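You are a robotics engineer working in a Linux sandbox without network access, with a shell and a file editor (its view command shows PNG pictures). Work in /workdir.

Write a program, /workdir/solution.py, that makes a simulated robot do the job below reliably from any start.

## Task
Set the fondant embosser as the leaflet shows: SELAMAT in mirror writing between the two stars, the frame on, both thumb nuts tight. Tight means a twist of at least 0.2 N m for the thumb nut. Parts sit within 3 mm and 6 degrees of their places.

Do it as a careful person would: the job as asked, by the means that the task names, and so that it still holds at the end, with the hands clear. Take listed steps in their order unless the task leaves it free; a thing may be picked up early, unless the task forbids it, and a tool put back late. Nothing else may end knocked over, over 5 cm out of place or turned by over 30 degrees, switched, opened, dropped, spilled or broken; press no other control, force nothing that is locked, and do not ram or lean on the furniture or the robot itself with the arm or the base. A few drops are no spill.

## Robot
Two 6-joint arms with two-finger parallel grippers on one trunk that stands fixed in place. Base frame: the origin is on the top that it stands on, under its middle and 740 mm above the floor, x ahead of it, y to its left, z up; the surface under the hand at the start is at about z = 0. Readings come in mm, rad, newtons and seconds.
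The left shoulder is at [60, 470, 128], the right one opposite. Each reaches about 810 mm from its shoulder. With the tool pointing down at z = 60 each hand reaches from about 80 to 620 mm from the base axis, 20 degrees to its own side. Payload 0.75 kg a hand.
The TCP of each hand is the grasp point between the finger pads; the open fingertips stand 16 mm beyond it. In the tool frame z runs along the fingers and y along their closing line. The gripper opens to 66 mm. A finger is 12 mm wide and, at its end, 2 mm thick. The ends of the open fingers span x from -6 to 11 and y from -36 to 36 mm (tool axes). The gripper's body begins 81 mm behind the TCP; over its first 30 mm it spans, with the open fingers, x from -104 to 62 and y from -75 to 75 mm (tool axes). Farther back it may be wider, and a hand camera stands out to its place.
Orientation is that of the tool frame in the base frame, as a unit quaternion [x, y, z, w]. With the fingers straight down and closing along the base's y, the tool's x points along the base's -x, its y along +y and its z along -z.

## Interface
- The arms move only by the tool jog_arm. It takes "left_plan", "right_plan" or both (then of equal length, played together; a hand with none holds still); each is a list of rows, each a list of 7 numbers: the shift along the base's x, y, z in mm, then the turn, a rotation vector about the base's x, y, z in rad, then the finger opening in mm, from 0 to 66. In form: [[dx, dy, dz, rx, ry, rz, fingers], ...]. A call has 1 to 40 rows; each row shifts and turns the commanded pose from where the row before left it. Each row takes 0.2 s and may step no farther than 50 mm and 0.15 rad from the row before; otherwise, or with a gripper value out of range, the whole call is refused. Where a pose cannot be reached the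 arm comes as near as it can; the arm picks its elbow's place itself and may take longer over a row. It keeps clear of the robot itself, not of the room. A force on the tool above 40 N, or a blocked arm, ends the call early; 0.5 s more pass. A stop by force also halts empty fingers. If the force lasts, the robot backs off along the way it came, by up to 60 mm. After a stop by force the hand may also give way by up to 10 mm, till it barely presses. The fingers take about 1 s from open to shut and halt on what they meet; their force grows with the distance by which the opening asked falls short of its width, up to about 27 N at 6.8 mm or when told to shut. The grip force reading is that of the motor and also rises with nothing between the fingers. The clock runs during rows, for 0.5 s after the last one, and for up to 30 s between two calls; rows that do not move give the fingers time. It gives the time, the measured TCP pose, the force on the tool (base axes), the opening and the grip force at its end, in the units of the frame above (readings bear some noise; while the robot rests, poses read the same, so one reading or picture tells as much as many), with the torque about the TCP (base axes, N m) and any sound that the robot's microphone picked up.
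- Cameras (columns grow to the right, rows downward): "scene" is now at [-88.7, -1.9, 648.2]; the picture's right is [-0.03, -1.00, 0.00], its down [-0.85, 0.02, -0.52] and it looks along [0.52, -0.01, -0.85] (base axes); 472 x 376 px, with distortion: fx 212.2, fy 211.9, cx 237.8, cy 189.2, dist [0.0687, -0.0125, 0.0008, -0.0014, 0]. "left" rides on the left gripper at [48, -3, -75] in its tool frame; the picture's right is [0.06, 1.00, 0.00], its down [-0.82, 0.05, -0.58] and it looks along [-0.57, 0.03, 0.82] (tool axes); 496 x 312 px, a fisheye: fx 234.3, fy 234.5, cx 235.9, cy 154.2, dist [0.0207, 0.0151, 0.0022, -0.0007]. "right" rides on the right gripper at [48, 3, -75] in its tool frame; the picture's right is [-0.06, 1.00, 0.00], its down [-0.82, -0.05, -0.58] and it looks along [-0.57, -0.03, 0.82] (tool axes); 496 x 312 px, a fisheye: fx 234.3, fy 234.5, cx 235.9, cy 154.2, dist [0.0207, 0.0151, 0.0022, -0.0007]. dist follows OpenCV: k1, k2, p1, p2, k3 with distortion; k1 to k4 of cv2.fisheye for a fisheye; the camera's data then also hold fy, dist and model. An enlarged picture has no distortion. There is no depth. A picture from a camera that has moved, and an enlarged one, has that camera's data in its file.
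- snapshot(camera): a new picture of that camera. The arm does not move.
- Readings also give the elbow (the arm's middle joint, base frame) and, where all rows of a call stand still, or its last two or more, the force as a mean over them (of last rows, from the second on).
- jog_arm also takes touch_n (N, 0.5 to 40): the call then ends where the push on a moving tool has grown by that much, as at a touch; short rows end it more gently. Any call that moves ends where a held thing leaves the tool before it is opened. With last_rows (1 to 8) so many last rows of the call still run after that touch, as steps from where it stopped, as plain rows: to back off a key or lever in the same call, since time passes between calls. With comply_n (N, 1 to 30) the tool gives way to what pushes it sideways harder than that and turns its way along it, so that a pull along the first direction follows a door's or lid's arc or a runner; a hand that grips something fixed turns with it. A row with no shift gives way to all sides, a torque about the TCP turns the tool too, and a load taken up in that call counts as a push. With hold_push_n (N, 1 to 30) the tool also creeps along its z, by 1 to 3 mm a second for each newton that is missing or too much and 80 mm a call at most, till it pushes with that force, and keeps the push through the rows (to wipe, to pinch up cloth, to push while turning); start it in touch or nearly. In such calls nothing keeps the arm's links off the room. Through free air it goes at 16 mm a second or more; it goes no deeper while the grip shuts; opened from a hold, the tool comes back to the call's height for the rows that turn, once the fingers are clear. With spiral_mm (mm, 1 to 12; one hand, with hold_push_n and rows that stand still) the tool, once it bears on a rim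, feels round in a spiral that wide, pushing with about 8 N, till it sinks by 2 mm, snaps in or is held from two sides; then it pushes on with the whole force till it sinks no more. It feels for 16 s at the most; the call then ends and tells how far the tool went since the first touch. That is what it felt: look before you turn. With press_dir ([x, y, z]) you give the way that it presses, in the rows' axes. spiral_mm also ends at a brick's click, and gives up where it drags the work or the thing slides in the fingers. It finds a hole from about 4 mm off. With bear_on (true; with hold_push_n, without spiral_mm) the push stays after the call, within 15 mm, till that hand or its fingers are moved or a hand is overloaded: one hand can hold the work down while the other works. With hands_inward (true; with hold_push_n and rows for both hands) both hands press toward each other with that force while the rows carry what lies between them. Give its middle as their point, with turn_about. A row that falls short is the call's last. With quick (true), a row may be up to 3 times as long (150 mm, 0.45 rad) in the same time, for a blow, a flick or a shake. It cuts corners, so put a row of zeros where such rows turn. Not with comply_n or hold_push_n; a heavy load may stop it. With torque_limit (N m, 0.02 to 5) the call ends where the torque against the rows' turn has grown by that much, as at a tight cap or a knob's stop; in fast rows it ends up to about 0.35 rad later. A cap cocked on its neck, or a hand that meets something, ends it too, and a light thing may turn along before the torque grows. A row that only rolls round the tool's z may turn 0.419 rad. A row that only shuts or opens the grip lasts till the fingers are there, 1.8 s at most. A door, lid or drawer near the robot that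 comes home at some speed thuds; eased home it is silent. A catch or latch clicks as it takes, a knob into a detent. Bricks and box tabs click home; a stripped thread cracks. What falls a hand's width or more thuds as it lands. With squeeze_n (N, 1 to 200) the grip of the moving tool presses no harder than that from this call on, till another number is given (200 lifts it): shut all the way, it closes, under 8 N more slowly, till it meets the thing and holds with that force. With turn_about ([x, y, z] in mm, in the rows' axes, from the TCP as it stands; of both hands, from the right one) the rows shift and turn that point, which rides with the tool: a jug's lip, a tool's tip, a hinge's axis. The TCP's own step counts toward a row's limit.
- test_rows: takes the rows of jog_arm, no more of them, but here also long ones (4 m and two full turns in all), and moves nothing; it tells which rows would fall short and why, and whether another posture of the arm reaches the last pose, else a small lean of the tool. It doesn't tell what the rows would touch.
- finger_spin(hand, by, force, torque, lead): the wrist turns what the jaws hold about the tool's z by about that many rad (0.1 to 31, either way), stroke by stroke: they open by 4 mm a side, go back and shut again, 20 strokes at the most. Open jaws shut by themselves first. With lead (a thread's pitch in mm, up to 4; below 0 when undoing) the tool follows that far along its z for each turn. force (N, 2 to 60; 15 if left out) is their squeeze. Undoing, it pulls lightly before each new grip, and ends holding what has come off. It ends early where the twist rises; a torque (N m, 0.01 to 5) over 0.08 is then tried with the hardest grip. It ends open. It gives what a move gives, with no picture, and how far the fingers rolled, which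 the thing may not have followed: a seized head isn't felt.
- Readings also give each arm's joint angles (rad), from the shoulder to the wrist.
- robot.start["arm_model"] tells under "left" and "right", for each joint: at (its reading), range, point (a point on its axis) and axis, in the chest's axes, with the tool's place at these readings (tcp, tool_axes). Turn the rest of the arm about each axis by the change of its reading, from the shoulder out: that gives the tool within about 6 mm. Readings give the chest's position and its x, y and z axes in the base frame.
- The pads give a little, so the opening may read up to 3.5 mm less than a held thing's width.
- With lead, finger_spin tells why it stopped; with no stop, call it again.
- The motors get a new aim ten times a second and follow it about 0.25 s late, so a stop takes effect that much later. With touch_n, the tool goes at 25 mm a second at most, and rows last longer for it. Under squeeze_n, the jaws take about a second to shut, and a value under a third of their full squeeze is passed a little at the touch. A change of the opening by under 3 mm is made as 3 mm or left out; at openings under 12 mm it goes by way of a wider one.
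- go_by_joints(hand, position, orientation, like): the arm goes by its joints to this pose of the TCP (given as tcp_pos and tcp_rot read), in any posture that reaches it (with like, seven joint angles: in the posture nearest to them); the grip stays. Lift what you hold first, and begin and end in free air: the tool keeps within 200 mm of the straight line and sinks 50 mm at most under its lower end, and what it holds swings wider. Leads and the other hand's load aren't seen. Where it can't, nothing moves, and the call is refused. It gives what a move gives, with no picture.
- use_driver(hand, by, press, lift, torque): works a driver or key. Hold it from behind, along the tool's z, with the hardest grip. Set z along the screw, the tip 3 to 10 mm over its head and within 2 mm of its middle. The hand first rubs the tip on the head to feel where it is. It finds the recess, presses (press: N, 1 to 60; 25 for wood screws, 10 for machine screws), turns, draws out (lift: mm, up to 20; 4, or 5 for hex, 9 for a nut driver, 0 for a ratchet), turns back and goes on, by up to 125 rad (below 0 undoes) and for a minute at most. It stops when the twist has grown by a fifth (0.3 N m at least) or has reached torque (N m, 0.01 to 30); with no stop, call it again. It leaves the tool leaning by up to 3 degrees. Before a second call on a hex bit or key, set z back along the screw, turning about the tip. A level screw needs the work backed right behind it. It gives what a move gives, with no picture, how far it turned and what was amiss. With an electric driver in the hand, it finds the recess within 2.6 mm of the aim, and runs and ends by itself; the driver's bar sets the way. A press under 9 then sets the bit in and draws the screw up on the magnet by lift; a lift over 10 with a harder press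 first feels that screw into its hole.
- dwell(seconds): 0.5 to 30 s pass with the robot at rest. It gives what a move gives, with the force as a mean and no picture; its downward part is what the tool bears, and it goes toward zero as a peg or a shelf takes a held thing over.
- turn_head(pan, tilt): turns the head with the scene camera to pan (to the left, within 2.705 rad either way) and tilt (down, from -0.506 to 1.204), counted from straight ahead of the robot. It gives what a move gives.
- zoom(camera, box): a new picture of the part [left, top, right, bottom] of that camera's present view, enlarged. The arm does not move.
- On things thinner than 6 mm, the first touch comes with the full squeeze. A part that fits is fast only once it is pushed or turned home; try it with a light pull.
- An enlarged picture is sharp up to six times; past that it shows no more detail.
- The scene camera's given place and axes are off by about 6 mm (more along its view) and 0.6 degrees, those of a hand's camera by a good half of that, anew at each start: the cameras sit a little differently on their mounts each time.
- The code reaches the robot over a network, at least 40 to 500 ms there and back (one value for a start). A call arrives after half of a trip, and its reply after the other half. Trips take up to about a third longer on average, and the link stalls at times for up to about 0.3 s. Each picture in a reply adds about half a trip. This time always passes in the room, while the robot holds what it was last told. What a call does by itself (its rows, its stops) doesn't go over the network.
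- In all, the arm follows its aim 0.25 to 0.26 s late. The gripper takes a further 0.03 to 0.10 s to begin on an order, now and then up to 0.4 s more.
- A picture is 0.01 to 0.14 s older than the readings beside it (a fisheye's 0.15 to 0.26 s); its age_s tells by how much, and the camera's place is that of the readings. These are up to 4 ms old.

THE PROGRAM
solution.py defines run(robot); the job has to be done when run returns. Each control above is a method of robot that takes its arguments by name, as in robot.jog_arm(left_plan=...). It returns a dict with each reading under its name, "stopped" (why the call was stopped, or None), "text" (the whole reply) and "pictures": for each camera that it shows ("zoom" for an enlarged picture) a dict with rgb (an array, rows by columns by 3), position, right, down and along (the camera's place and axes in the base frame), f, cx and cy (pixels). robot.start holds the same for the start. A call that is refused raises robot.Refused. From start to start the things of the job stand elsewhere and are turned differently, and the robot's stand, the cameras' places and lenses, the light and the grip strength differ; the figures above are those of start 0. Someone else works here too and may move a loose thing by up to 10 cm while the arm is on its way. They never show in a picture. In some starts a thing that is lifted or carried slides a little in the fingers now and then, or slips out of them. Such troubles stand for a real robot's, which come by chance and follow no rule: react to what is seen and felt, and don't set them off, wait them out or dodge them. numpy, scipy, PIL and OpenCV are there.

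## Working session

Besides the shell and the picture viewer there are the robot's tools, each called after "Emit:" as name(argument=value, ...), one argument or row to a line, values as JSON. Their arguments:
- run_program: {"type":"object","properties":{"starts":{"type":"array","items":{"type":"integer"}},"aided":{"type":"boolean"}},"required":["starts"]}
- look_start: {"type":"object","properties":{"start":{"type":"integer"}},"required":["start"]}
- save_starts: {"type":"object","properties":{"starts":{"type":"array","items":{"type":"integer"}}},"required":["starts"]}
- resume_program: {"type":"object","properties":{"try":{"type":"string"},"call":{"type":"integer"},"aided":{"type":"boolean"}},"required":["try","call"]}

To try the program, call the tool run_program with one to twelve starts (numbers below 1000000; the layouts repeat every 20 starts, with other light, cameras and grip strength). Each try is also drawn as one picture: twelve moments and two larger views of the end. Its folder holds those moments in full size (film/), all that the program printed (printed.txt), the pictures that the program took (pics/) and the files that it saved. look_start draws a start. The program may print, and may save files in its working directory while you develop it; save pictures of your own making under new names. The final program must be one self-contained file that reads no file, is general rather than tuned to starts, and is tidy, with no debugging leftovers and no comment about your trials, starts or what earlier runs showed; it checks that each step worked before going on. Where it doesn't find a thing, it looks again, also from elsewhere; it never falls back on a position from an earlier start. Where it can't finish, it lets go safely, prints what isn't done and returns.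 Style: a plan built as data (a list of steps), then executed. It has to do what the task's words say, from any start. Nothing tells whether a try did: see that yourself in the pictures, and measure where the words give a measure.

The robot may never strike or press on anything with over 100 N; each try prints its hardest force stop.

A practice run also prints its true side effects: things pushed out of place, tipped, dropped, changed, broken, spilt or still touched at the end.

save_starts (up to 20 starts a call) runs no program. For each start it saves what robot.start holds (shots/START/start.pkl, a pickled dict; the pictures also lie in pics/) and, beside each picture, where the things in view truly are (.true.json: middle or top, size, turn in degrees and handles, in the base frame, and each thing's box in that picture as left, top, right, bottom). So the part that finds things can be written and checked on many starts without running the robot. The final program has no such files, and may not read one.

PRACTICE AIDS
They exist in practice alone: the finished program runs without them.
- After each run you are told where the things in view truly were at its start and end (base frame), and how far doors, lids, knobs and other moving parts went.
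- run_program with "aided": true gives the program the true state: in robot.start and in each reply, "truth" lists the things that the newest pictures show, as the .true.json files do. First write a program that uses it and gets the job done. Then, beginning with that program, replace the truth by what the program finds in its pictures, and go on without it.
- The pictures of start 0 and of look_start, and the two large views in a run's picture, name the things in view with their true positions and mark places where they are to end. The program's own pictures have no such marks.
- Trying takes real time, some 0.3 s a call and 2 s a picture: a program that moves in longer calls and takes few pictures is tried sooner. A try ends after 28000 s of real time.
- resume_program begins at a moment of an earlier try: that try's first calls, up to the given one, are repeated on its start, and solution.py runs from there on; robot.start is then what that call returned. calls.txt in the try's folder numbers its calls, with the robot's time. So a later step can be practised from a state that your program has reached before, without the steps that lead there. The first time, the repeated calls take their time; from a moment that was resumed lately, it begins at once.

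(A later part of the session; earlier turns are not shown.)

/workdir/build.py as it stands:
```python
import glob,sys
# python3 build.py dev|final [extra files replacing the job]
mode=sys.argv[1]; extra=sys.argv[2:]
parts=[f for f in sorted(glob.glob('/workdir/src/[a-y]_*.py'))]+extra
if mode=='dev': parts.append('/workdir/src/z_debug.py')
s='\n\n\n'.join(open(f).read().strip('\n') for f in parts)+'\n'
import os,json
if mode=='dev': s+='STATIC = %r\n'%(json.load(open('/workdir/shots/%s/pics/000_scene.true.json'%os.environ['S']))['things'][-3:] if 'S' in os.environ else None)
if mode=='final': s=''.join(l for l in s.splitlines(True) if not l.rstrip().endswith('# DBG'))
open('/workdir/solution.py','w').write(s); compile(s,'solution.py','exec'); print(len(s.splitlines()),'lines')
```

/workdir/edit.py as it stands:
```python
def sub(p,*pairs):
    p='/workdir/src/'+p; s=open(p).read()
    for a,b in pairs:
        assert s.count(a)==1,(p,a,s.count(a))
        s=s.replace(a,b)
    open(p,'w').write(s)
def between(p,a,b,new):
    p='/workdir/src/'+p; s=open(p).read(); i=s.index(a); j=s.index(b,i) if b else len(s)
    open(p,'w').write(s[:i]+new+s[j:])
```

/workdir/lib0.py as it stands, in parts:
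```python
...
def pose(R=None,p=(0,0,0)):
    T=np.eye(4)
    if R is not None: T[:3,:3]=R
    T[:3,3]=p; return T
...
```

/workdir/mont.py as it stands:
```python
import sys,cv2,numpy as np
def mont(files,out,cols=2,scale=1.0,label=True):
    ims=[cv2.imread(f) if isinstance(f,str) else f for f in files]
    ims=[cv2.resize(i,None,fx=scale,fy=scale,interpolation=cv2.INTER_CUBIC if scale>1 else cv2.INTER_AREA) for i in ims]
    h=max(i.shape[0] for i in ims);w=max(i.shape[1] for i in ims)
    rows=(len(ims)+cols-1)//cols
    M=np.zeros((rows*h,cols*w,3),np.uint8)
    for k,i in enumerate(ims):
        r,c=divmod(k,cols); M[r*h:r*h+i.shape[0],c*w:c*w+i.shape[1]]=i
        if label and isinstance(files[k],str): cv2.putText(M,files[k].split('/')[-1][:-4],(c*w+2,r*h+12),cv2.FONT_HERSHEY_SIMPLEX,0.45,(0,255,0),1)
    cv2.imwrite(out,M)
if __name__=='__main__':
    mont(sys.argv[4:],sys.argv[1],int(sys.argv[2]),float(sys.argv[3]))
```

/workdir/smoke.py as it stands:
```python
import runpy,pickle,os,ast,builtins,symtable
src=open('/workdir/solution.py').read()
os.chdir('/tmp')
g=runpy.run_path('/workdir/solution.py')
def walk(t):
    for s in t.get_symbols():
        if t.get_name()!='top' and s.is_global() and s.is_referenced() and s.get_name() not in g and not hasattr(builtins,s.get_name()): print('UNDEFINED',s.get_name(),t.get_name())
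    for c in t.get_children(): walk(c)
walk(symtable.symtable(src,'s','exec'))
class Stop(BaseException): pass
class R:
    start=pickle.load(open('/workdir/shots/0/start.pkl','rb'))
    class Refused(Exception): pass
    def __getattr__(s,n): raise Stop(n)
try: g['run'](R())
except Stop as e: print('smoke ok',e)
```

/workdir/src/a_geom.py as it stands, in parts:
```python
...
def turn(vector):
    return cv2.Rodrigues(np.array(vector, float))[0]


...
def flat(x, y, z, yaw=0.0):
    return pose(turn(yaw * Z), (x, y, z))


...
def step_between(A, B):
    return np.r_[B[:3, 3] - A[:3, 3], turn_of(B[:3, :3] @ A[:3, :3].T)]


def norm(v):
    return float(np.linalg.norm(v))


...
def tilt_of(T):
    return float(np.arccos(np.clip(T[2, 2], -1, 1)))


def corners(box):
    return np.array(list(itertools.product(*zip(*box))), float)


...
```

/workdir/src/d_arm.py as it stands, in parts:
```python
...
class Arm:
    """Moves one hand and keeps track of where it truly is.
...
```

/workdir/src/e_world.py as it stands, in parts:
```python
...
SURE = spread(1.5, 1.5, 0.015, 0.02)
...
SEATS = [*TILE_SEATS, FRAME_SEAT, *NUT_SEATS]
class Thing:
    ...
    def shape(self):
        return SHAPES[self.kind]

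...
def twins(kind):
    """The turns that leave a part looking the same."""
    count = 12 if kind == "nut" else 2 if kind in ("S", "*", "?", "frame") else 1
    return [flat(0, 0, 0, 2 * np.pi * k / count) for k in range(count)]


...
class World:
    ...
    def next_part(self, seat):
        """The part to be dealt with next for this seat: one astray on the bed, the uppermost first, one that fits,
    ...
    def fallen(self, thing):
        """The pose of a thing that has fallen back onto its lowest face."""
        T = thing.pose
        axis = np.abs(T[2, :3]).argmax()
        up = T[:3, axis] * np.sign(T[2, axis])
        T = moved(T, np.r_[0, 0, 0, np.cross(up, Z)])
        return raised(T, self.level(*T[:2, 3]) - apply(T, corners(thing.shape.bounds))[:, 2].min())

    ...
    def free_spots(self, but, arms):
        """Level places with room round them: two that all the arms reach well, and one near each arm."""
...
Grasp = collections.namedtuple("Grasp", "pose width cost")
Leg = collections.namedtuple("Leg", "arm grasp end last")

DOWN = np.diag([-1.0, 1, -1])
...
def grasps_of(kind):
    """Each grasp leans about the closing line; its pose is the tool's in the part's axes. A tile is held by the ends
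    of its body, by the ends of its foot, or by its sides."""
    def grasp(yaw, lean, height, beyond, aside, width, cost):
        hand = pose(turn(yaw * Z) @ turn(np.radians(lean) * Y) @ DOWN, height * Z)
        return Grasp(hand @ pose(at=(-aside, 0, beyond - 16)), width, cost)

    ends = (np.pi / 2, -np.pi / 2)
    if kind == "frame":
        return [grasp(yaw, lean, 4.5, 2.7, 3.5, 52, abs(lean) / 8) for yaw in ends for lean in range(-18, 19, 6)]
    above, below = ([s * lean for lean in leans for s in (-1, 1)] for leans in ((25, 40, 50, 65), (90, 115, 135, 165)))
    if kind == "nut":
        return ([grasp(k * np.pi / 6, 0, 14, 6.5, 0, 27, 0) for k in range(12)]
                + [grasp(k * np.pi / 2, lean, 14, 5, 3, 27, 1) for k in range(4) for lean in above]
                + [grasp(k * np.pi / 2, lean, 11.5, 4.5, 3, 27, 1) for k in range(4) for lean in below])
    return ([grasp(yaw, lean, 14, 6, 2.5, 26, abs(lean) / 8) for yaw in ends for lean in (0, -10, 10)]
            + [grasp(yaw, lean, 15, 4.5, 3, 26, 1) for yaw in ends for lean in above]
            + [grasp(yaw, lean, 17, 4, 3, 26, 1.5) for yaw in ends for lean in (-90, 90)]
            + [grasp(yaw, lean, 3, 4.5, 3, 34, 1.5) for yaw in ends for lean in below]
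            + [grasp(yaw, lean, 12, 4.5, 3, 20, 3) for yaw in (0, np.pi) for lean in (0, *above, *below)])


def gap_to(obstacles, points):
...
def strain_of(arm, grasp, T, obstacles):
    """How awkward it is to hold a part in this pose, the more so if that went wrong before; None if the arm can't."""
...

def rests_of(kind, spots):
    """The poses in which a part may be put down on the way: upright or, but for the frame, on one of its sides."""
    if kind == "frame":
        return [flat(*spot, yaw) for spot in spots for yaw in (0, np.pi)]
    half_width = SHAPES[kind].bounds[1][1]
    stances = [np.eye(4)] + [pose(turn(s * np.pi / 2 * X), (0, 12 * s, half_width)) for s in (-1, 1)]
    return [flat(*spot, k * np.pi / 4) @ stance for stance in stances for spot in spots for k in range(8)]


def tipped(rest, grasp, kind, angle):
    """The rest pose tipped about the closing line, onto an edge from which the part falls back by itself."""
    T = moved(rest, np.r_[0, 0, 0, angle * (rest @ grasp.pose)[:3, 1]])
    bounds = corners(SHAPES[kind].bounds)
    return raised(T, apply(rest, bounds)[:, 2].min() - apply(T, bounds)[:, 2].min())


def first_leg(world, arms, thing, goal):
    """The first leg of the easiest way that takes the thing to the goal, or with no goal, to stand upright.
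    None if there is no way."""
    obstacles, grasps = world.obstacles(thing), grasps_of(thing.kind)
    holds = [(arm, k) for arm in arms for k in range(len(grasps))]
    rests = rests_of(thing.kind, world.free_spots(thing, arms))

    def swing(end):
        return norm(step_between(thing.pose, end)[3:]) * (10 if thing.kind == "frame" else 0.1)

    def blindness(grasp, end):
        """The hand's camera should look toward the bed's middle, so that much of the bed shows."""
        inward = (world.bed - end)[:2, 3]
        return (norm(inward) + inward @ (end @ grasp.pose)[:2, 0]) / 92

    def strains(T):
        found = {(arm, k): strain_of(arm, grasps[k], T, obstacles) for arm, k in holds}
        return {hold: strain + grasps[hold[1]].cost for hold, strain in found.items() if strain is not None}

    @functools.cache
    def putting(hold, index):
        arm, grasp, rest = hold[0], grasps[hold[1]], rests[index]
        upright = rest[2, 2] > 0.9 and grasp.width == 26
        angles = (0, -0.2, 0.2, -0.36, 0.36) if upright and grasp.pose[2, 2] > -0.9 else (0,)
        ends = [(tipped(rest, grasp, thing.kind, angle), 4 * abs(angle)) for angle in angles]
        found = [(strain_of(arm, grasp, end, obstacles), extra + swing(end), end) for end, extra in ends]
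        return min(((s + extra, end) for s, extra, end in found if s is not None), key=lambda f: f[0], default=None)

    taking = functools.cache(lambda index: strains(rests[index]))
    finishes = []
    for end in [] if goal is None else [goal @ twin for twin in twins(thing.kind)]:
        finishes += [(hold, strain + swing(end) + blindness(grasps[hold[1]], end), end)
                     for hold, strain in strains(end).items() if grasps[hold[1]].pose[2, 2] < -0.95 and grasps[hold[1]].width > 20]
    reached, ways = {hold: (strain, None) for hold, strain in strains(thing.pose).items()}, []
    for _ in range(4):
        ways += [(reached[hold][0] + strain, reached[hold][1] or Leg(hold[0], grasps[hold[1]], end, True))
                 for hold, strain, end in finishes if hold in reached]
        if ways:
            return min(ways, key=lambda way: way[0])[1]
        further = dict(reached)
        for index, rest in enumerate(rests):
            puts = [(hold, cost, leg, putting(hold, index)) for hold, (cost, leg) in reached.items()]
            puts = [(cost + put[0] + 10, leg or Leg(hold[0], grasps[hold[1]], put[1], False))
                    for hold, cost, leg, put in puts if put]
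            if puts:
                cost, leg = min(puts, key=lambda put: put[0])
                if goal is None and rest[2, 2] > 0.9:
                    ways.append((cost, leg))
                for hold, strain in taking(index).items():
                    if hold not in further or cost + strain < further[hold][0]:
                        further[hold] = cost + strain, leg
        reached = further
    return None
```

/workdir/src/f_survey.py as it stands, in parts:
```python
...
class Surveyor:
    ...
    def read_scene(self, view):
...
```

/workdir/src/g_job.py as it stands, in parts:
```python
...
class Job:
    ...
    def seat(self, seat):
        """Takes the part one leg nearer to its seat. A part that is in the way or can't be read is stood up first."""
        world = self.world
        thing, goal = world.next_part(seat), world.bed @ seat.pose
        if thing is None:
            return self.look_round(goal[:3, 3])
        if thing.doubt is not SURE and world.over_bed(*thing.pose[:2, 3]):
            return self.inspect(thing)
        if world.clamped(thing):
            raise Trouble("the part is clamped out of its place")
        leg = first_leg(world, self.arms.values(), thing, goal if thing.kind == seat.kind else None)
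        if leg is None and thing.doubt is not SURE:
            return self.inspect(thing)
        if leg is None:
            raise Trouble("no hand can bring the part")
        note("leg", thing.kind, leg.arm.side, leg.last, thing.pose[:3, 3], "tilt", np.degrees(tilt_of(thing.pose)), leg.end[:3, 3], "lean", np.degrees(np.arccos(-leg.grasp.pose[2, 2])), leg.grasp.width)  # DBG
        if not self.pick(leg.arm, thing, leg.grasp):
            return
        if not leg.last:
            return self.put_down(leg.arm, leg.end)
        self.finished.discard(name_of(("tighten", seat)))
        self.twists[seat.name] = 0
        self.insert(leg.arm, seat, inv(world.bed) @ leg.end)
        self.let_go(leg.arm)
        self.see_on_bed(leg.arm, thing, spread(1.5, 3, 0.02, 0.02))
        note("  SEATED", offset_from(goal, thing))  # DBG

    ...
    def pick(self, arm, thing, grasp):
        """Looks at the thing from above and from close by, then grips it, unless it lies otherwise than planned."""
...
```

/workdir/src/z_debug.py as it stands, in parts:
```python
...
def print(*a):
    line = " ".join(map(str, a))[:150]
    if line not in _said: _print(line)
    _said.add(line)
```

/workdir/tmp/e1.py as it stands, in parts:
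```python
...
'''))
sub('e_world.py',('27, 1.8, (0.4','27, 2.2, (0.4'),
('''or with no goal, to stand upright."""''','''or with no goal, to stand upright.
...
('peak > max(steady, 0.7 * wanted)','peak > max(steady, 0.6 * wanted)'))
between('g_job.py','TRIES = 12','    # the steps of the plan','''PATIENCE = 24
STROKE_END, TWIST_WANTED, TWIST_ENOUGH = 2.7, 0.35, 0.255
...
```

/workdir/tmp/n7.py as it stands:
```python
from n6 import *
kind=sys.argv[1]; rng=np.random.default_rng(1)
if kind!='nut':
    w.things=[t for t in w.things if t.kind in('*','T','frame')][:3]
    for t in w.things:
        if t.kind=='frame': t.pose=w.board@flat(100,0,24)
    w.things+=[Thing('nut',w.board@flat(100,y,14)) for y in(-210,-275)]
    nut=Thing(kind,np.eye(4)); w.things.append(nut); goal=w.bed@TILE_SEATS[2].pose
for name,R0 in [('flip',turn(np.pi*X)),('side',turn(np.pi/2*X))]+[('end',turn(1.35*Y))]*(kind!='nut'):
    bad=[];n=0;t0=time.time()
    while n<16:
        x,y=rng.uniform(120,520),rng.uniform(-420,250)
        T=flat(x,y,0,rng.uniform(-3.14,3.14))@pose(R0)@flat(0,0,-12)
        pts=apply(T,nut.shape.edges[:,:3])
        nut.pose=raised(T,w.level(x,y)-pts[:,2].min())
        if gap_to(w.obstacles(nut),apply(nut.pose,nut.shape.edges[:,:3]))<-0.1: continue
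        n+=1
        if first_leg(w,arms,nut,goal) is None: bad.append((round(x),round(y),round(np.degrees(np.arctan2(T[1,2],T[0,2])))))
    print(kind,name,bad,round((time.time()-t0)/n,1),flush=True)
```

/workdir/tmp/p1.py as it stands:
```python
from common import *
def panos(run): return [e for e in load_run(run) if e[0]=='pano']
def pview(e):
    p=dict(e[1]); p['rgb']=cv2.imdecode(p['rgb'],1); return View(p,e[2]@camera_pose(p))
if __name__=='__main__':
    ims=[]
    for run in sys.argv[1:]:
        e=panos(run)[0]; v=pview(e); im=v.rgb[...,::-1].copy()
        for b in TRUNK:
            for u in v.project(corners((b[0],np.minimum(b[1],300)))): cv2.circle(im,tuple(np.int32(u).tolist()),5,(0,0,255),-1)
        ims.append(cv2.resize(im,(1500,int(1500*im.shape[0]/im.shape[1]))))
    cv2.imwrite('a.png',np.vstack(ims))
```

```bash
cd /workdir && python3 - <<'E'
from edit import *
sub('e_world.py',('''        return ([grasp(k * np.pi / 6, 0, 14, 6.5, 0, 27, 0) for k in range(12)]
                + [grasp(k * np.pi / 2, lean, 14, 5, 3, 27, 1) for k in range(4) for lean in above]
                + [grasp(k * np.pi / 2, lean, 11.5, 4.5, 3, 27, 1) for k in range(4) for lean in below])
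''','''        return ([grasp(0, 0, 14, 6.5, 0, 27, 0)]
                + [grasp(yaw, lean, 14, 5, 3, 27, 1) for yaw in ends for lean in above]
                + [grasp(yaw, lean, 11.5, 4.5, 3, 27, 1) for yaw in ends for lean in below])
'''),('''Leg = collections.namedtuple("Leg", "arm grasp end last")''','''Leg = collections.namedtuple("Leg", "arm grasp start end last")'''))
between('e_world.py','def rests_of(kind, spots):','def tipped(','''def rests_of(thing, spots):
    """The poses in which a part may be put down on the way: upright, on one of its sides, or as it lies now."""
    if thing.kind == "frame":
        return [flat(*spot, yaw) for spot in spots for yaw in (0, np.pi)]
    stances = [turn(k * np.pi / 2 * X) for k in (0, -1, 1)]
    if max(stance[2] @ thing.pose[2, :3] for stance in stances) < 0.6:
        stances.append(thing.pose[:3, :3])
    rests = []
    for stance in stances:
        points = corners(thing.shape.bounds) @ stance.T
        lying = pose(stance, -np.r_[points.mean(0)[:2], points[:, 2].min()])
        rests += [flat(*spot, k * np.pi / 4) @ lying for spot in spots for k in range(8)]
    return rests


''')
between('e_world.py','def first_leg(',None,'''def first_leg(world, arms, thing, goal):
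    """The first leg of the easiest way that takes the thing to the goal, or with no goal, to stand upright.
    None if there is no way."""
    obstacles, grasps = world.obstacles(thing), grasps_of(thing.kind)
    holds, rests = list(itertools.product(arms, grasps)), rests_of(thing, world.free_spots(thing, arms))

    def swing(end):
        return norm(step_between(thing.pose, end)[3:]) * {"frame": 10, "nut": 0}.get(thing.kind, 0.1)

    def blindness(grasp, end):
        """The hand's camera should look toward the bed's middle, so that much of the bed shows."""
        inward = (world.bed - end)[:2, 3]
        return (norm(inward) + inward @ (end @ grasp.pose)[:2, 0]) / 92

    def strains(T):
        found = {k: strain_of(arm, grasp, T, obstacles) for k, (arm, grasp) in enumerate(holds)}
        return {k: strain + holds[k][1].cost for k, strain in found.items() if strain is not None}

    @functools.cache
    def putting(k, index):
        (arm, grasp), rest = holds[k], rests[index]
        upright = rest[2, 2] > 0.9 and grasp.width == 26
        angles = (0, -0.2, 0.2, -0.36, 0.36) if upright and grasp.pose[2, 2] > -0.9 else (0,)
        ends = [(tipped(rest, grasp, thing.kind, angle), 4 * abs(angle)) for angle in angles]
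        found = [(strain_of(arm, grasp, end, obstacles), extra + swing(end), end) for end, extra in ends]
        return min(((s + extra, end) for s, extra, end in found if s is not None), key=lambda f: f[0], default=None)

    def onward(k, strain, end, last):
        """The cost of the way that goes on with this hold to the end, and that way's first leg."""
        cost, leg = reached[k]
        return cost + strain, leg._replace(end=end, last=last) if leg.end is None else leg

    taking, finishes, reached = functools.cache(lambda index: strains(rests[index])), [], {}
    for end in [] if goal is None else [goal @ twin for twin in twins(thing.kind)]:
        finishes += [(k, strain + swing(end) + blindness(holds[k][1], end), end) for k, strain in strains(end).items()
                     if holds[k][1].pose[2, 2] < -0.95 and holds[k][1].width > 20]
    for start in [thing.pose @ twin for twin in twins("nut")] if thing.kind == "nut" else [thing.pose]:
        for k, strain in strains(start).items():
            if k not in reached or strain < reached[k][0]:
                reached[k] = strain, Leg(*holds[k], start, None, False)
    for _ in range(4):
        ways = [onward(k, strain, end, True) for k, strain, end in finishes if k in reached]
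        further = dict(reached)
        for index, rest in enumerate([] if ways else rests):
            puts = [onward(k, *putting(k, index), False) for k in reached if putting(k, index)]
            if not puts:
                continue
            cost, leg = min(puts, key=lambda put: put[0])
            if goal is None and rest[2, 2] > 0.9:
                ways.append((cost, leg))
            for k, strain in taking(index).items():
                if k not in further or cost + strain + 10 < further[k][0]:
                    further[k] = cost + strain + 10, leg
        if ways:
            return min(ways, key=lambda way: way[0])[1]
        reached = further
    return None
''')
sub('g_job.py',('''        if not self.pick(leg.arm, thing, leg.grasp):
''','''        thing.pose = leg.start
        if not self.pick(leg.arm, thing, leg.grasp):
'''))
E
cd tmp; (python3 n7.py nut > n7a.txt 2>&1 &) ; timeout 570 python3 n7.py A; cat n7a.txt
```

```text
A flip [] 24.2
A side [(399, -334, -135), (246, -210, -62)] 8.4
nut flip [] 14.5
nut side [] 10.3
```

```bash
cd /workdir && python3 - <<'E'
from edit import *
sub('e_world.py',('''    of its body, by the ends of its foot, or by its sides."""
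    def grasp(yaw, lean, height, beyond, aside, width, cost):
        hand = pose(turn(yaw * Z) @ turn(np.radians(lean) * Y) @ DOWN, height * Z)
''','''    of its body, by the ends of its foot, by its sides, or by its top and bottom."""
    def grasp(yaw, lean, height, beyond, aside, width, cost, tilt=0):
        hand = pose(turn(tilt * X) @ turn(yaw * Z) @ turn(np.radians(lean) * Y) @ DOWN, height * Z)
'''),('''for yaw in (0, np.pi) for lean in (0, *above, *below)])
''','''for yaw in (0, np.pi) for lean in (0, *above, *below)]
            + [grasp(yaw, 0, 12, 4.5, 3, 23.5, 6, tilt) for yaw in (0, np.pi) for tilt in ends])
'''))
E
ls tmp | tr '\n' ' '; python3 -c "
import json;d=json.load(open('/workdir/shots/15/pics/000_scene.true.json'));print(d['things'][2])"
```

```text
031_start23.png 031_start37.png a.png b.png bedfit.pkl common.py e1.py e2.py e3.py f_stub.py job_reach.py job_twist.py n1.py n2.py n3.py n5.py n6.py n7.py n7a.txt o1.txt o2.txt p1.py p2.py p3.py p4.py s1.py s2.py s3.py s4.py s5.py s6.py s7.py s8.py t1.py t10.py t11.pkl t11.py t12.py t2.py t3.py t4.py t5.py t6.py t7.py t8.py t9.py tilefit.pkl tw.py tw2.py u1.py u2.py u3.py u4.py v1.py x1.py x2.py x3.py {'name': 'letter a tile', 'centre': [414.0, 157.0, 26.0], 'size': [20.0, 34.0, 24.0], 'yaw': -81.0, 'tilt': 0, 'foot_top_z': [14.0, 39.0], 'box': [191, 156, 198, 165]}
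```

```bash
cd /workdir/tmp && cat > pl1.py <<'E'
from p1 import *
import dev
dev.note=lambda *a:None
class R: start=pickle.load(open('/workdir/shots/0/start.pkl','rb'))
arms=[Arm(R,s) for s in ('left','right')]
for run in sys.argv[1:]:
    e=panos(run)[0]; v=pview(e); w=World(); S=Surveyor(None,w); S.read_scene(v); out=[]
    for seat in SEATS:
        t=w.next_part(seat); goal=w.bed@seat.pose; n=0; t0=time.time(); tilt=round(np.degrees(tilt_of(t.pose)))
        while True:
            leg=first_leg(w,arms,t,goal if t.kind==seat.kind else None)
            if leg is None: n='NONE'; break
            n+=1; t.pose=leg.end
            if leg.last: break
            t.pose=w.fallen(t)
            if t.kind=='?' and t.pose[2,2]>0.9: t.kind=seat.kind
        t.pose=goal; t.doubt=SURE; t.kind=seat.kind
        out.append(f'{seat.kind}{"/%d"%tilt if tilt>5 else ""}:{n}({time.time()-t0:.0f}s)')
    print(run,*out,flush=True)
E
(timeout 550 python3 pl1.py 040_start35 040_start47 039_start9 > o1.txt 2>&1 &); timeout 550 python3 pl1.py 040_start36 040_start39 039_start12; cat o1.txt
```

```text
040_start36 *:1(1s) T:1(1s) A:1(1s) M:1(0s) A:2(9s) L:1(0s) E:2(13s) S:2(14s) *:1(1s) frame:1(0s) nut:2(9s) nut:1(2s)
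040_start39 *:1(1s) T:1(1s) A:1(1s) M:1(1s) A:1(0s) L:1(0s) E:1(1s) S:2(13s) *:1(1s) frame:1(0s) nut:2(10s) nut:1(2s)
039_start12 *:1(1s) T:1(1s) A:1(1s) M:1(1s) A:1(1s) L:1(0s) E:1(0s) S:2(14s) *:1(1s) frame:1(0s) nut:2(10s) nut:1(2s)
040_start35 *:1(1s) T:1(1s) A:1(0s) M:1(1s) A/33:1(0s) L:1(0s) E:2(13s) S:2(13s) *:1(1s) frame:1(0s) nut:2(9s) nut:1(2s)
040_start47 */91:2(14s) T/30:1(0s) A:1(1s) M:1(0s) A:1(0s) L/91:3(29s) E:2(12s) S:2(7s) *:1(1s) frame:1(0s) nut:2(8s) nut:1(2s)
```

```bash
cd /workdir && cat tmp/o1.txt | tail -1; pkill -f pl1.py; python3 build.py dev && python3 smoke.py && cp -r src src_bak_043
```

```text
040_start47 */91:2(14s) T/30:1(0s) A:1(1s) M:1(0s) A:1(0s) L/91:3(29s) E:2(12s) S:2(7s) *:1(1s) frame:1(0s) nut:2(8s) nut:1(2s)
1904 lines
calls 0 pictures 0 cpu 0
smoke ok jog_arm
```

Emit:
run_program(
  starts=[100,101,102,103,104,105,106,107,108,109,110,111],
  aided=true,
)

```text
start 100: the program ran to its end; ended at 1675 s after 786 calls; force stops 0; side effects: none; picture: runs/043_start100/film.png
truly, at the start (base frame, mm): star tile middle [230.0, 268.0, 26.0], turned 48.0 degrees; letter t tile middle [239.0, -301.0, 26.0], turned 96.0 degrees; letter a tile middle [428.0, 157.0, 26.0], turned -172.0 degrees; letter m tile middle [352.0, -236.0, 26.0], turned -39.0 degrees; letter a tile middle [191.0, 4.0, 26.0], turned 34.0 degrees; letter l tile middle [188.0, -104.0, 26.0], turned 164.0 degrees; letter e tile middle [389.0, 216.0, 26.0], turned -17.0 degrees; letter s tile middle [366.0, 272.0, 26.0], turned 110.0 degrees; star tile middle [368.0, -285.0, 26.0], turned -92.0 degrees; clamp frame middle [425.0, -35.0, 28.0], turned -90.0 degrees; thumb nut middle [425.0, -245.0, 24.0], turned 180.0 degrees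; thumb nut middle [425.0, -310.0, 24.0], turned 180.0 degrees; embosser bed middle [305.0, -35.0, 34.0], turned -90.0 degrees; embosser work board middle [325.0, -35.0, 12.0], turned -90.0 degrees; fondant embosser leaflet middle [642.0, -19.0, 133.0], turned -89.0 degrees
truly, at the end (base frame, mm): star tile middle [304.0, 63.0, 38.0], turned 90.0 degrees; letter t tile middle [304.0, 38.0, 38.0], turned -90.0 degrees; letter a tile middle [305.0, -35.0, 38.0], turned -90.0 degrees; letter m tile middle [305.0, -11.0, 38.0], turned -90.0 degrees; letter a tile middle [305.0, 14.0, 38.0], turned -90.0 degrees; letter l tile middle [305.0, -60.0, 38.0], turned -89.0 degrees; letter e tile middle [305.0, -83.0, 38.0], turned -90.0 degrees; letter s tile middle [305.0, -109.0, 38.0], turned 90.0 degrees; star tile middle [305.0, -133.0, 38.0], turned -90.0 degrees; clamp frame middle [305.0, -34.0, 35.0], turned -90.0 degrees; thumb nut middle [305.0, 103.0, 49.0], turned -21.0 degrees; thumb nut middle [305.0, -173.0, 49.0], turned -138.0 degrees; embosser bed middle [305.0, -35.0, 34.0], turned -90.0 degrees
seat the left thumb nut: the part is nowhere to be seen
seat the left thumb nut: the left arm fell short of its place
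free_hands both hands: the left arm fell short of its place
Not done: free_hands both hands; survey the parts; seat the left thumb nut
calls 786 pictures 254 cpu 140

start 101: the program ran to its end; ended at 1468 s after 695 calls; force stops 0; side effects: none; picture: runs/043_start101/film.png
truly, at the start (base frame, mm): star tile middle [178.0, 211.0, 26.0], turned -96.0 degrees; letter t tile middle [176.0, -262.0, 26.0], turned -118.0 degrees; letter a tile middle [334.0, 158.0, 26.0], turned -106.0 degrees; letter m tile middle [304.0, -245.0, 26.0], turned -121.0 degrees; letter a tile middle [233.0, 325.0, 26.0], turned -60.0 degrees; letter l tile middle [228.0, -113.0, 26.0], turned 15.0 degrees; letter e tile middle [372.0, 317.0, 26.0], turned 139.0 degrees; letter s tile middle [422.0, 186.0, 26.0], turned -11.0 degrees; star tile middle [329.0, -350.0, 26.0], turned 13.0 degrees; clamp frame middle [425.0, -35.0, 28.0], turned -90.0 degrees; thumb nut middle [425.0, -245.0, 24.0], turned 180.0 degrees; thumb nut middle [425.0, -310.0, 24.0], turned 180.0 degrees; embosser bed middle [305.0, -35.0, 34.0], turned -90.0 degrees; embosser work board middle [325.0, -35.0, 12.0], turned -90.0 degrees; fondant embosser leaflet middle [615.0, 90.0, 133.0], turned -91.0 degrees
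truly, at the end (base frame, mm): star tile middle [305.0, 64.0, 38.0], turned -90.0 degrees; letter t tile middle [305.0, 38.0, 38.0], turned -90.0 degrees; letter a tile middle [305.0, 14.0, 38.0], turned -90.0 degrees; letter m tile middle [305.0, -10.0, 38.0], turned -90.0 degrees; letter a tile middle [305.0, -35.0, 38.0], turned -90.0 degrees; letter l tile middle [305.0, -60.0, 38.0], turned -90.0 degrees; letter e tile middle [305.0, -84.0, 38.0], turned -90.0 degrees; letter s tile middle [305.0, -109.0, 38.0], turned -90.0 degrees; star tile middle [305.0, -133.0, 38.0], turned 90.0 degrees; clamp frame middle [305.0, -34.0, 35.0], turned -90.0 degrees; thumb nut middle [305.0, 103.0, 49.0], turned 156.0 degrees; thumb nut middle [305.0, -173.0, 49.0], turned -66.0 degrees
seat the S in pocket 8: the part is not where it was
The embosser is set.
calls 695 pictures 185 cpu 114

start 102: the program ran to its end; ended at 1299 s after 729 calls; force stops 0; side effects: none; picture: runs/043_start102/film.png
truly, at the start (base frame, mm): star tile middle [207.0, 235.0, 26.0], turned -110.0 degrees; letter t tile middle [203.0, -130.0, 26.0], turned -67.0 degrees; letter a tile middle [345.0, 225.0, 26.0], turned -87.0 degrees; letter m tile middle [345.0, -195.0, 26.0], turned -93.0 degrees; letter a tile middle [177.0, 8.0, 26.0], turned -79.0 degrees; letter l tile middle [213.0, -279.0, 26.0], turned 128.0 degrees; letter e tile middle [401.0, 367.0, 26.0], turned 108.0 degrees; letter s tile middle [281.0, 374.0, 26.0], turned -116.0 degrees; star tile middle [449.0, -349.0, 26.0], turned 142.0 degrees; clamp frame middle [425.0, 15.0, 28.0], turned -90.0 degrees; thumb nut middle [425.0, -195.0, 24.0], turned 180.0 degrees; thumb nut middle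 [428.0, -240.0, 24.0], turned 3.0 degrees; embosser bed middle [305.0, 15.0, 34.0], turned -90.0 degrees; embosser work board middle [325.0, 15.0, 12.0], turned -90.0 degrees; fondant embosser leaflet middle [605.0, 60.0, 133.0], turned -87.0 degrees
truly, at the end (base frame, mm): star tile middle [304.0, 113.0, 38.0], turned -90.0 degrees; letter t tile middle [304.0, 88.0, 38.0], turned -90.0 degrees; letter a tile middle [303.0, 15.0, 38.0], turned -91.0 degrees; letter m tile middle [304.0, 39.0, 38.0], turned -91.0 degrees; letter a tile middle [304.0, 64.0, 38.0], turned -91.0 degrees; letter l tile middle [303.0, -10.0, 38.0], turned -91.0 degrees; letter e tile middle [303.0, -34.0, 38.0], turned -91.0 degrees; letter s tile middle [303.0, -59.0, 38.0], turned -91.0 degrees; star tile middle [302.0, -84.0, 38.0], turned 89.0 degrees; clamp frame middle [303.0, 15.0, 35.0], turned -90.0 degrees; thumb nut middle [305.0, 153.0, 49.0], turned 172.0 degrees; thumb nut middle [302.0, -123.0, 49.0], turned 166.0 degrees
The embosser is set.
calls 729 pictures 189 cpu 86

start 103: the program ran to its end; ended at 1619 s after 859 calls; force stops 0; side effects: none; picture: runs/043_start103/film.png
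truly, at the start (base frame, mm): star tile middle [230.0, 279.0, 26.0], turned -94.0 degrees; letter t tile middle [162.0, -291.0, 20.0], turned -117.0 degrees; letter a tile middle [372.0, -38.0, 26.0], turned 179.0 degrees; letter m tile middle [312.0, -243.0, 26.0], turned 110.0 degrees; letter a tile middle [182.0, 22.0, 26.0], turned -135.0 degrees; letter l tile middle [273.0, -362.0, 26.0], turned -111.0 degrees; letter e tile middle [347.0, 187.0, 26.0], turned -77.0 degrees; letter s tile middle [501.0, 231.0, 10.0], turned -5.0 degrees; star tile middle [353.0, -339.0, 26.0], turned -31.0 degrees; clamp frame middle [425.0, -35.0, 28.0], turned -90.0 degrees; thumb nut middle [435.0, -223.0, 24.0], turned -10.0 degrees; thumb nut middle [425.0, -310.0, 24.0], turned 180.0 degrees; embosser bed middle [305.0, -35.0, 34.0], turned -90.0 degrees; embosser work board middle [325.0, -35.0, 12.0], turned -90.0 degrees; fondant embosser leaflet middle [626.0, -64.0, 133.0], turned -80.0 degrees
truly, at the end (base frame, mm): star tile middle [302.0, 64.0, 38.0], turned -89.0 degrees; letter t tile middle [302.0, 39.0, 38.0], turned -89.0 degrees; letter a tile middle [302.0, 14.0, 38.0], turned -90.0 degrees; letter m tile middle [303.0, -9.0, 38.0], turned -90.0 degrees; letter a tile middle [303.0, -35.0, 38.0], turned -89.0 degrees; letter l tile middle [303.0, -59.0, 38.0], turned -89.0 degrees; letter e tile middle [304.0, -82.0, 38.0], turned -89.0 degrees; letter s tile middle [303.0, -108.0, 38.0], turned 91.0 degrees; star tile middle [304.0, -133.0, 38.0], turned -89.0 degrees; clamp frame middle [303.0, -34.0, 35.0], turned -89.0 degrees; thumb nut middle [302.0, 104.0, 49.0], turned -154.0 degrees; thumb nut middle [304.0, -172.0, 49.0], turned -83.0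 degrees
seat the S in pocket 8: the part is not where it was
The embosser is set.
calls 859 pictures 263 cpu 245

start 104: the program ran to its end; ended at 1442 s after 721 calls; force stops 0; side effects: none; picture: runs/043_start104/film.png
truly, at the start (base frame, mm): star tile middle [228.0, 318.0, 26.0], turned 54.0 degrees; letter t tile middle [204.0, -140.0, 26.0], turned -124.0 degrees; letter a tile middle [387.0, 159.0, 26.0], turned 45.0 degrees; letter m tile middle [369.0, -236.0, 26.0], turned 73.0 degrees; letter a tile middle [197.0, 139.0, 26.0], turned -63.0 degrees; letter l tile middle [218.0, 37.0, 26.0], turned 28.0 degrees; letter e tile middle [308.0, 200.0, 26.0], turned 114.0 degrees; letter s tile middle [416.0, 272.0, 26.0], turned 164.0 degrees; star tile middle [403.0, -394.0, 26.0], turned 30.0 degrees; clamp frame middle [425.0, -35.0, 28.0], turned -90.0 degrees; thumb nut middle [420.0, -237.0, 24.0], turned 162.0 degrees; thumb nut middle [425.0, -310.0, 24.0], turned 180.0 degrees; embosser bed middle [305.0, -35.0, 34.0], turned -90.0 degrees; embosser work board middle [325.0, -35.0, 12.0], turned -90.0 degrees; fondant embosser leaflet middle [620.0, -87.0, 133.0], turned -89.0 degrees
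truly, at the end (base frame, mm): star tile middle [305.0, 63.0, 38.0], turned 90.0 degrees; letter t tile middle [305.0, 38.0, 38.0], turned -90.0 degrees; letter a tile middle [305.0, -34.0, 38.0], turned -90.0 degrees; letter m tile middle [305.0, -11.0, 38.0], turned -90.0 degrees; letter a tile middle [305.0, 15.0, 38.0], turned -90.0 degrees; letter l tile middle [305.0, -60.0, 38.0], turned -90.0 degrees; letter e tile middle [305.0, -84.0, 38.0], turned -90.0 degrees; letter s tile middle [305.0, -109.0, 38.0], turned -90.0 degrees; star tile middle [305.0, -133.0, 38.0], turned 90.0 degrees; clamp frame middle [305.0, -34.0, 35.0], turned -90.0 degrees; thumb nut middle [305.0, 103.0, 49.0], turned 145.0 degrees; thumb nut middle [305.0, -173.0, 49.0], turned -125.0 degrees; embosser bed middle [305.0, -35.0, 34.0], turned -90.0 degrees
The embosser is set.
calls 721 pictures 187 cpu 96

start 105: the program ran to its end; ended at 1247 s after 681 calls; force stops 0; side effects: none; picture: runs/043_start105/film.png
truly, at the start (base frame, mm): star tile middle [242.0, 301.0, 26.0], turned 173.0 degrees; letter t tile middle [186.0, -279.0, 26.0], turned -146.0 degrees; letter a tile middle [371.0, 36.0, 26.0], turned -173.0 degrees; letter m tile middle [315.0, -249.0, 26.0], turned 8.0 degrees; letter a tile middle [158.0, 130.0, 19.0], turned 77.0 degrees; letter l tile middle [212.0, -383.0, 26.0], turned 150.0 degrees; letter e tile middle [289.0, 265.0, 26.0], turned 93.0 degrees; letter s tile middle [322.0, 217.0, 26.0], turned 56.0 degrees; star tile middle [288.0, -390.0, 26.0], turned -28.0 degrees; clamp frame middle [425.0, -35.0, 28.0], turned -90.0 degrees; thumb nut middle [425.0, -245.0, 24.0], turned 180.0 degrees; thumb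 nut middle [425.0, -310.0, 24.0], turned 180.0 degrees; embosser bed middle [305.0, -35.0, 34.0], turned -90.0 degrees; embosser work board middle [325.0, -35.0, 12.0], turned -90.0 degrees; fondant embosser leaflet middle [612.0, -69.0, 133.0], turned -95.0 degrees
truly, at the end (base frame, mm): star tile middle [305.0, 63.0, 38.0], turned 90.0 degrees; letter t tile middle [305.0, 38.0, 38.0], turned -90.0 degrees; letter a tile middle [304.0, 14.0, 38.0], turned -91.0 degrees; letter m tile middle [305.0, -10.0, 38.0], turned -90.0 degrees; letter a tile middle [305.0, -35.0, 38.0], turned -90.0 degrees; letter l tile middle [305.0, -59.0, 38.0], turned -90.0 degrees; letter e tile middle [305.0, -84.0, 38.0], turned -90.0 degrees; letter s tile middle [305.0, -109.0, 38.0], turned 90.0 degrees; star tile middle [304.0, -133.0, 38.0], turned -90.0 degrees; clamp frame middle [304.0, -36.0, 35.0], turned -90.0 degrees; thumb nut middle [305.0, 103.0, 49.0], turned 156.0 degrees; thumb nut middle [305.0, -173.0, 49.0], turned -19.0 degrees; embosser bed middle [305.0, -35.0, 34.0], turned -90.0 degrees
seat the * in pocket 1: the part is not where it was
seat the A in pocket 5: the part is not where it was
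The embosser is set.
calls 681 pictures 197 cpu 145

start 106: the program ran to its end; ended at 1545 s after 738 calls; force stops 0; side effects: none; picture: runs/043_start106/film.png
truly, at the start (base frame, mm): star tile middle [230.0, 154.0, 26.0], turned 67.0 degrees; letter t tile middle [143.0, -322.0, 10.0], turned -145.0 degrees; letter a tile middle [372.0, 154.0, 26.0], turned 105.0 degrees; letter m tile middle [368.0, -247.0, 26.0], turned -173.0 degrees; letter a tile middle [145.0, 161.0, 10.0], turned 52.0 degrees; letter l tile middle [228.0, -359.0, 26.0], turned -70.0 degrees; letter e tile middle [460.0, 203.0, 26.0], turned -29.0 degrees; letter s tile middle [333.0, 302.0, 26.0], turned -75.0 degrees; star tile middle [316.0, -333.0, 26.0], turned -138.0 degrees; clamp frame middle [425.0, -35.0, 28.0], turned -90.0 degrees; thumb nut middle [425.0, -245.0, 24.0], turned 180.0 degrees; thumb nut middle [425.0, -310.0, 24.0], turned 180.0 degrees; embosser bed middle [305.0, -35.0, 34.0], turned -90.0 degrees; embosser work board middle [325.0, -35.0, 12.0], turned -90.0 degrees; fondant embosser leaflet middle [628.0, -102.0, 133.0], turned -86.0 degrees
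truly, at the end (base frame, mm): star tile middle [304.0, 63.0, 38.0], turned 90.0 degrees; letter t tile middle [304.0, 39.0, 38.0], turned -90.0 degrees; letter a tile middle [304.0, 14.0, 38.0], turned -90.0 degrees; letter m tile middle [305.0, -10.0, 38.0], turned -90.0 degrees; letter a tile middle [305.0, -35.0, 38.0], turned -90.0 degrees; letter l tile middle [305.0, -59.0, 38.0], turned -90.0 degrees; letter e tile middle [305.0, -84.0, 38.0], turned -90.0 degrees; letter s tile middle [305.0, -108.0, 38.0], turned -90.0 degrees; star tile middle [305.0, -133.0, 38.0], turned -90.0 degrees; clamp frame middle [305.0, -34.0, 35.0], turned -90.0 degrees; thumb nut middle [305.0, 103.0, 49.0], turned 157.0 degrees; thumb nut middle [305.0, -173.0, 49.0], turned -23.0 degrees; embosser bed middle [305.0, -35.0, 34.0], turned -90.0 degrees
seat the S in pocket 8: the part is not where it was
The embosser is set.
calls 738 pictures 208 cpu 159

start 107: the program ran to its end; ended at 1799 s after 844 calls; force stops 0; side effects: none; picture: runs/043_start107/film.png
truly, at the start (base frame, mm): star tile middle [145.0, 148.0, 10.0], turned 156.0 degrees; letter t tile middle [157.0, -271.0, 19.0], turned 81.0 degrees; letter a tile middle [388.0, 153.0, 26.0], turned -28.0 degrees; letter m tile middle [316.0, -240.0, 26.0], turned 81.0 degrees; letter a tile middle [201.0, -61.0, 26.0], turned -125.0 degrees; letter l tile middle [141.0, 28.0, 10.0], turned -39.0 degrees; letter e tile middle [289.0, 271.0, 26.0], turned -170.0 degrees; letter s tile middle [451.0, 257.0, 26.0], turned 154.0 degrees; star tile middle [301.0, -340.0, 26.0], turned 90.0 degrees; clamp frame middle [425.0, -35.0, 28.0], turned -90.0 degrees; thumb nut middle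 [425.0, -245.0, 24.0], turned 180.0 degrees; thumb nut middle [431.0, -317.0, 24.0], turned 104.0 degrees; embosser bed middle [305.0, -35.0, 34.0], turned -90.0 degrees; embosser work board middle [325.0, -35.0, 12.0], turned -90.0 degrees; fondant embosser leaflet middle [596.0, 8.0, 133.0], turned -90.0 degrees
truly, at the end (base frame, mm): star tile middle [305.0, 63.0, 38.0], turned 90.0 degrees; letter t tile middle [305.0, 38.0, 38.0], turned -90.0 degrees; letter a tile middle [304.0, -35.0, 38.0], turned -90.0 degrees; letter m tile middle [305.0, -10.0, 38.0], turned -90.0 degrees; letter a tile middle [305.0, 14.0, 38.0], turned -91.0 degrees; letter l tile middle [305.0, -60.0, 38.0], turned -90.0 degrees; letter e tile middle [305.0, -84.0, 38.0], turned -90.0 degrees; letter s tile middle [305.0, -109.0, 38.0], turned 90.0 degrees; star tile middle [304.0, -133.0, 38.0], turned 90.0 degrees; clamp frame middle [305.0, -34.0, 35.0], turned -90.0 degrees; thumb nut middle [305.0, 103.0, 49.0], turned -37.0 degrees; thumb nut middle [304.0, -173.0, 49.0], turned -68.0 degrees; embosser bed middle [305.0, -35.0, 34.0], turned -90.0 degrees
seat the left thumb nut: the part is not where it was
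The embosser is set.
calls 844 pictures 205 cpu 140

start 108: the program ran to its end; ended at 1289 s after 701 calls; force stops 0; side effects: none; picture: runs/043_start108/film.png
truly, at the start (base frame, mm): star tile middle [225.0, 286.0, 26.0], turned -124.0 degrees; letter t tile middle [161.0, -298.0, 19.0], turned 90.0 degrees; letter a tile middle [345.0, 175.0, 26.0], turned -87.0 degrees; letter m tile middle [372.0, -252.0, 26.0], turned 82.0 degrees; letter a tile middle [182.0, 141.0, 26.0], turned 179.0 degrees; letter l tile middle [236.0, -38.0, 26.0], turned -175.0 degrees; letter e tile middle [466.0, 226.0, 26.0], turned -91.0 degrees; letter s tile middle [324.0, 232.0, 26.0], turned -97.0 degrees; star tile middle [377.0, -402.0, 26.0], turned 15.0 degrees; clamp frame middle [425.0, -35.0, 28.0], turned -90.0 degrees; thumb nut middle [425.0, -245.0, 24.0], turned 180.0 degrees; thumb nut middle [425.0, -310.0, 24.0], turned 180.0 degrees; embosser bed middle [305.0, -35.0, 34.0], turned -90.0 degrees; embosser work board middle [325.0, -35.0, 12.0], turned -90.0 degrees; fondant embosser leaflet middle [622.0, -103.0, 133.0], turned -94.0 degrees
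truly, at the end (base frame, mm): star tile middle [305.0, 63.0, 38.0], turned -90.0 degrees; letter t tile middle [305.0, 38.0, 38.0], turned -90.0 degrees; letter a tile middle [305.0, 13.0, 38.0], turned -90.0 degrees; letter m tile middle [305.0, -11.0, 38.0], turned -90.0 degrees; letter a tile middle [305.0, -35.0, 38.0], turned -90.0 degrees; letter l tile middle [305.0, -60.0, 38.0], turned -90.0 degrees; letter e tile middle [305.0, -84.0, 38.0], turned -90.0 degrees; letter s tile middle [305.0, -109.0, 38.0], turned -90.0 degrees; star tile middle [305.0, -133.0, 38.0], turned 90.0 degrees; clamp frame middle [305.0, -35.0, 35.0], turned -90.0 degrees; thumb nut middle [305.0, 103.0, 49.0], turned 170.0 degrees; thumb nut middle [305.0, -173.0, 49.0], turned -22.0 degrees; embosser bed middle [305.0, -35.0, 34.0], turned -90.0 degrees
The embosser is set.
calls 701 pictures 183 cpu 97

start 109: the program ran to its end; ended at 1438 s after 702 calls; force stops 0; side effects: none; picture: runs/043_start109/film.png
truly, at the start (base frame, mm): star tile middle [270.0, 320.0, 26.0], turned -146.0 degrees; letter t tile middle [203.0, -134.0, 26.0], turned -167.0 degrees; letter a tile middle [370.0, 51.0, 26.0], turned 174.0 degrees; letter m tile middle [347.0, -228.0, 26.0], turned -93.0 degrees; letter a tile middle [202.0, 21.0, 26.0], turned 119.0 degrees; letter l tile middle [217.0, -213.0, 26.0], turned 47.0 degrees; letter e tile middle [394.0, 317.0, 26.0], turned -97.0 degrees; letter s tile middle [452.0, 259.0, 26.0], turned -157.0 degrees; star tile middle [381.0, -373.0, 26.0], turned 168.0 degrees; clamp frame middle [425.0, -35.0, 28.0], turned -90.0 degrees; thumb nut middle [407.0, -252.0, 24.0], turned 123.0 degrees; thumb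 nut middle [423.0, -320.0, 24.0], turned 59.0 degrees; embosser bed middle [305.0, -35.0, 34.0], turned -90.0 degrees; embosser work board middle [325.0, -35.0, 12.0], turned -90.0 degrees; fondant embosser leaflet middle [620.0, 1.0, 133.0], turned -94.0 degrees
truly, at the end (base frame, mm): star tile middle [305.0, 63.0, 38.0], turned -90.0 degrees; letter t tile middle [305.0, 38.0, 38.0], turned -90.0 degrees; letter a tile middle [305.0, 13.0, 38.0], turned -90.0 degrees; letter m tile middle [305.0, -11.0, 38.0], turned -90.0 degrees; letter a tile middle [305.0, -35.0, 38.0], turned -90.0 degrees; letter l tile middle [304.0, -60.0, 38.0], turned -90.0 degrees; letter e tile middle [304.0, -84.0, 38.0], turned -90.0 degrees; letter s tile middle [304.0, -108.0, 38.0], turned -90.0 degrees; star tile middle [305.0, -133.0, 38.0], turned -90.0 degrees; clamp frame middle [304.0, -34.0, 35.0], turned -90.0 degrees; thumb nut middle [305.0, 103.0, 49.0], turned -66.0 degrees; thumb nut middle [305.0, -173.0, 49.0], turned -138.0 degrees; embosser bed middle [305.0, -35.0, 34.0], turned -90.0 degrees
seat the T in pocket 2: the part is not where it was
The embosser is set.
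calls 702 pictures 206 cpu 89

start 110: the program ran to its end; ended at 1300 s after 695 calls; force stops 0; side effects: none; picture: runs/043_start110/film.png
truly, at the start (base frame, mm): star tile middle [214.0, 88.0, 26.0], turned 114.0 degrees; letter t tile middle [159.0, -325.0, 10.0], turned 17.0 degrees; letter a tile middle [376.0, 164.0, 26.0], turned -109.0 degrees; letter m tile middle [345.0, -245.0, 26.0], turned -93.0 degrees; letter a tile middle [185.0, 284.0, 26.0], turned -68.0 degrees; letter l tile middle [205.0, -177.0, 26.0], turned 158.0 degrees; letter e tile middle [416.0, 238.0, 26.0], turned 131.0 degrees; letter s tile middle [352.0, 205.0, 26.0], turned 104.0 degrees; star tile middle [327.0, -407.0, 26.0], turned -157.0 degrees; clamp frame middle [425.0, -35.0, 28.0], turned -90.0 degrees; thumb nut middle [425.0, -245.0, 24.0], turned 180.0 degrees; thumb nut middle [440.0, -296.0, 24.0], turned 134.0 degrees; embosser bed middle [305.0, -35.0, 34.0], turned -90.0 degrees; embosser work board middle [325.0, -35.0, 12.0], turned -90.0 degrees; fondant embosser leaflet middle [613.0, -152.0, 133.0], turned -83.0 degrees
truly, at the end (base frame, mm): star tile middle [304.0, 63.0, 38.0], turned 90.0 degrees; letter t tile middle [304.0, 39.0, 38.0], turned -90.0 degrees; letter a tile middle [305.0, 14.0, 38.0], turned -90.0 degrees; letter m tile middle [304.0, -10.0, 38.0], turned -90.0 degrees; letter a tile middle [304.0, -34.0, 38.0], turned -90.0 degrees; letter l tile middle [305.0, -59.0, 38.0], turned -90.0 degrees; letter e tile middle [305.0, -84.0, 38.0], turned -90.0 degrees; letter s tile middle [304.0, -108.0, 38.0], turned 90.0 degrees; star tile middle [305.0, -133.0, 38.0], turned -89.0 degrees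; clamp frame middle [305.0, -34.0, 35.0], turned -90.0 degrees; thumb nut middle [304.0, 103.0, 49.0], turned 158.0 degrees; thumb nut middle [305.0, -173.0, 49.0], turned -62.0 degrees; fondant embosser leaflet middle [613.0, -152.0, 133.0], turned -83.0 degrees
The embosser is set.
calls 695 pictures 173 cpu 102

start 111: the program ran to its end; ended at 1097 s after 600 calls; force stops 0; side effects: none; picture: runs/043_start111/film.png
truly, at the start (base frame, mm): star tile middle [248.0, 255.0, 26.0], turned -102.0 degrees; letter t tile middle [216.0, -19.0, 26.0], turned 52.0 degrees; letter a tile middle [396.0, 163.0, 26.0], turned -164.0 degrees; letter m tile middle [283.0, -228.0, 26.0], turned -50.0 degrees; letter a tile middle [235.0, 162.0, 26.0], turned 80.0 degrees; letter l tile middle [180.0, -110.0, 26.0], turned -31.0 degrees; letter e tile middle [468.0, 209.0, 26.0], turned -152.0 degrees; letter s tile middle [347.0, 270.0, 26.0], turned -34.0 degrees; star tile middle [430.0, -384.0, 26.0], turned -11.0 degrees; clamp frame middle [425.0, -35.0, 28.0], turned -90.0 degrees; thumb nut middle [433.0, -225.0, 24.0], turned -159.0 degrees; thumb nut middle [425.0, -310.0, 24.0], turned 180.0 degrees; embosser bed middle [305.0, -35.0, 34.0], turned -90.0 degrees; embosser work board middle [325.0, -35.0, 12.0], turned -90.0 degrees; fondant embosser leaflet middle [637.0, -105.0, 133.0], turned -85.0 degrees
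truly, at the end (base frame, mm): star tile middle [305.0, 63.0, 38.0], turned -90.0 degrees; letter t tile middle [305.0, 38.0, 38.0], turned -90.0 degrees; letter a tile middle [305.0, -35.0, 38.0], turned -90.0 degrees; letter m tile middle [305.0, -11.0, 38.0], turned -90.0 degrees; letter a tile middle [305.0, 13.0, 38.0], turned -90.0 degrees; letter l tile middle [305.0, -60.0, 38.0], turned -90.0 degrees; letter e tile middle [305.0, -84.0, 38.0], turned -90.0 degrees; letter s tile middle [305.0, -109.0, 38.0], turned -90.0 degrees; star tile middle [305.0, -134.0, 38.0], turned 90.0 degrees; clamp frame middle [305.0, -36.0, 35.0], turned -90.0 degrees; thumb nut middle [305.0, 103.0, 49.0], turned 146.0 degrees; thumb nut middle [305.0, -173.0, 49.0], turned 98.0 degrees; embosser bed middle [305.0, -35.0, 34.0], turned -90.0 degrees
The embosser is set.
calls 600 pictures 171 cpu 84
```

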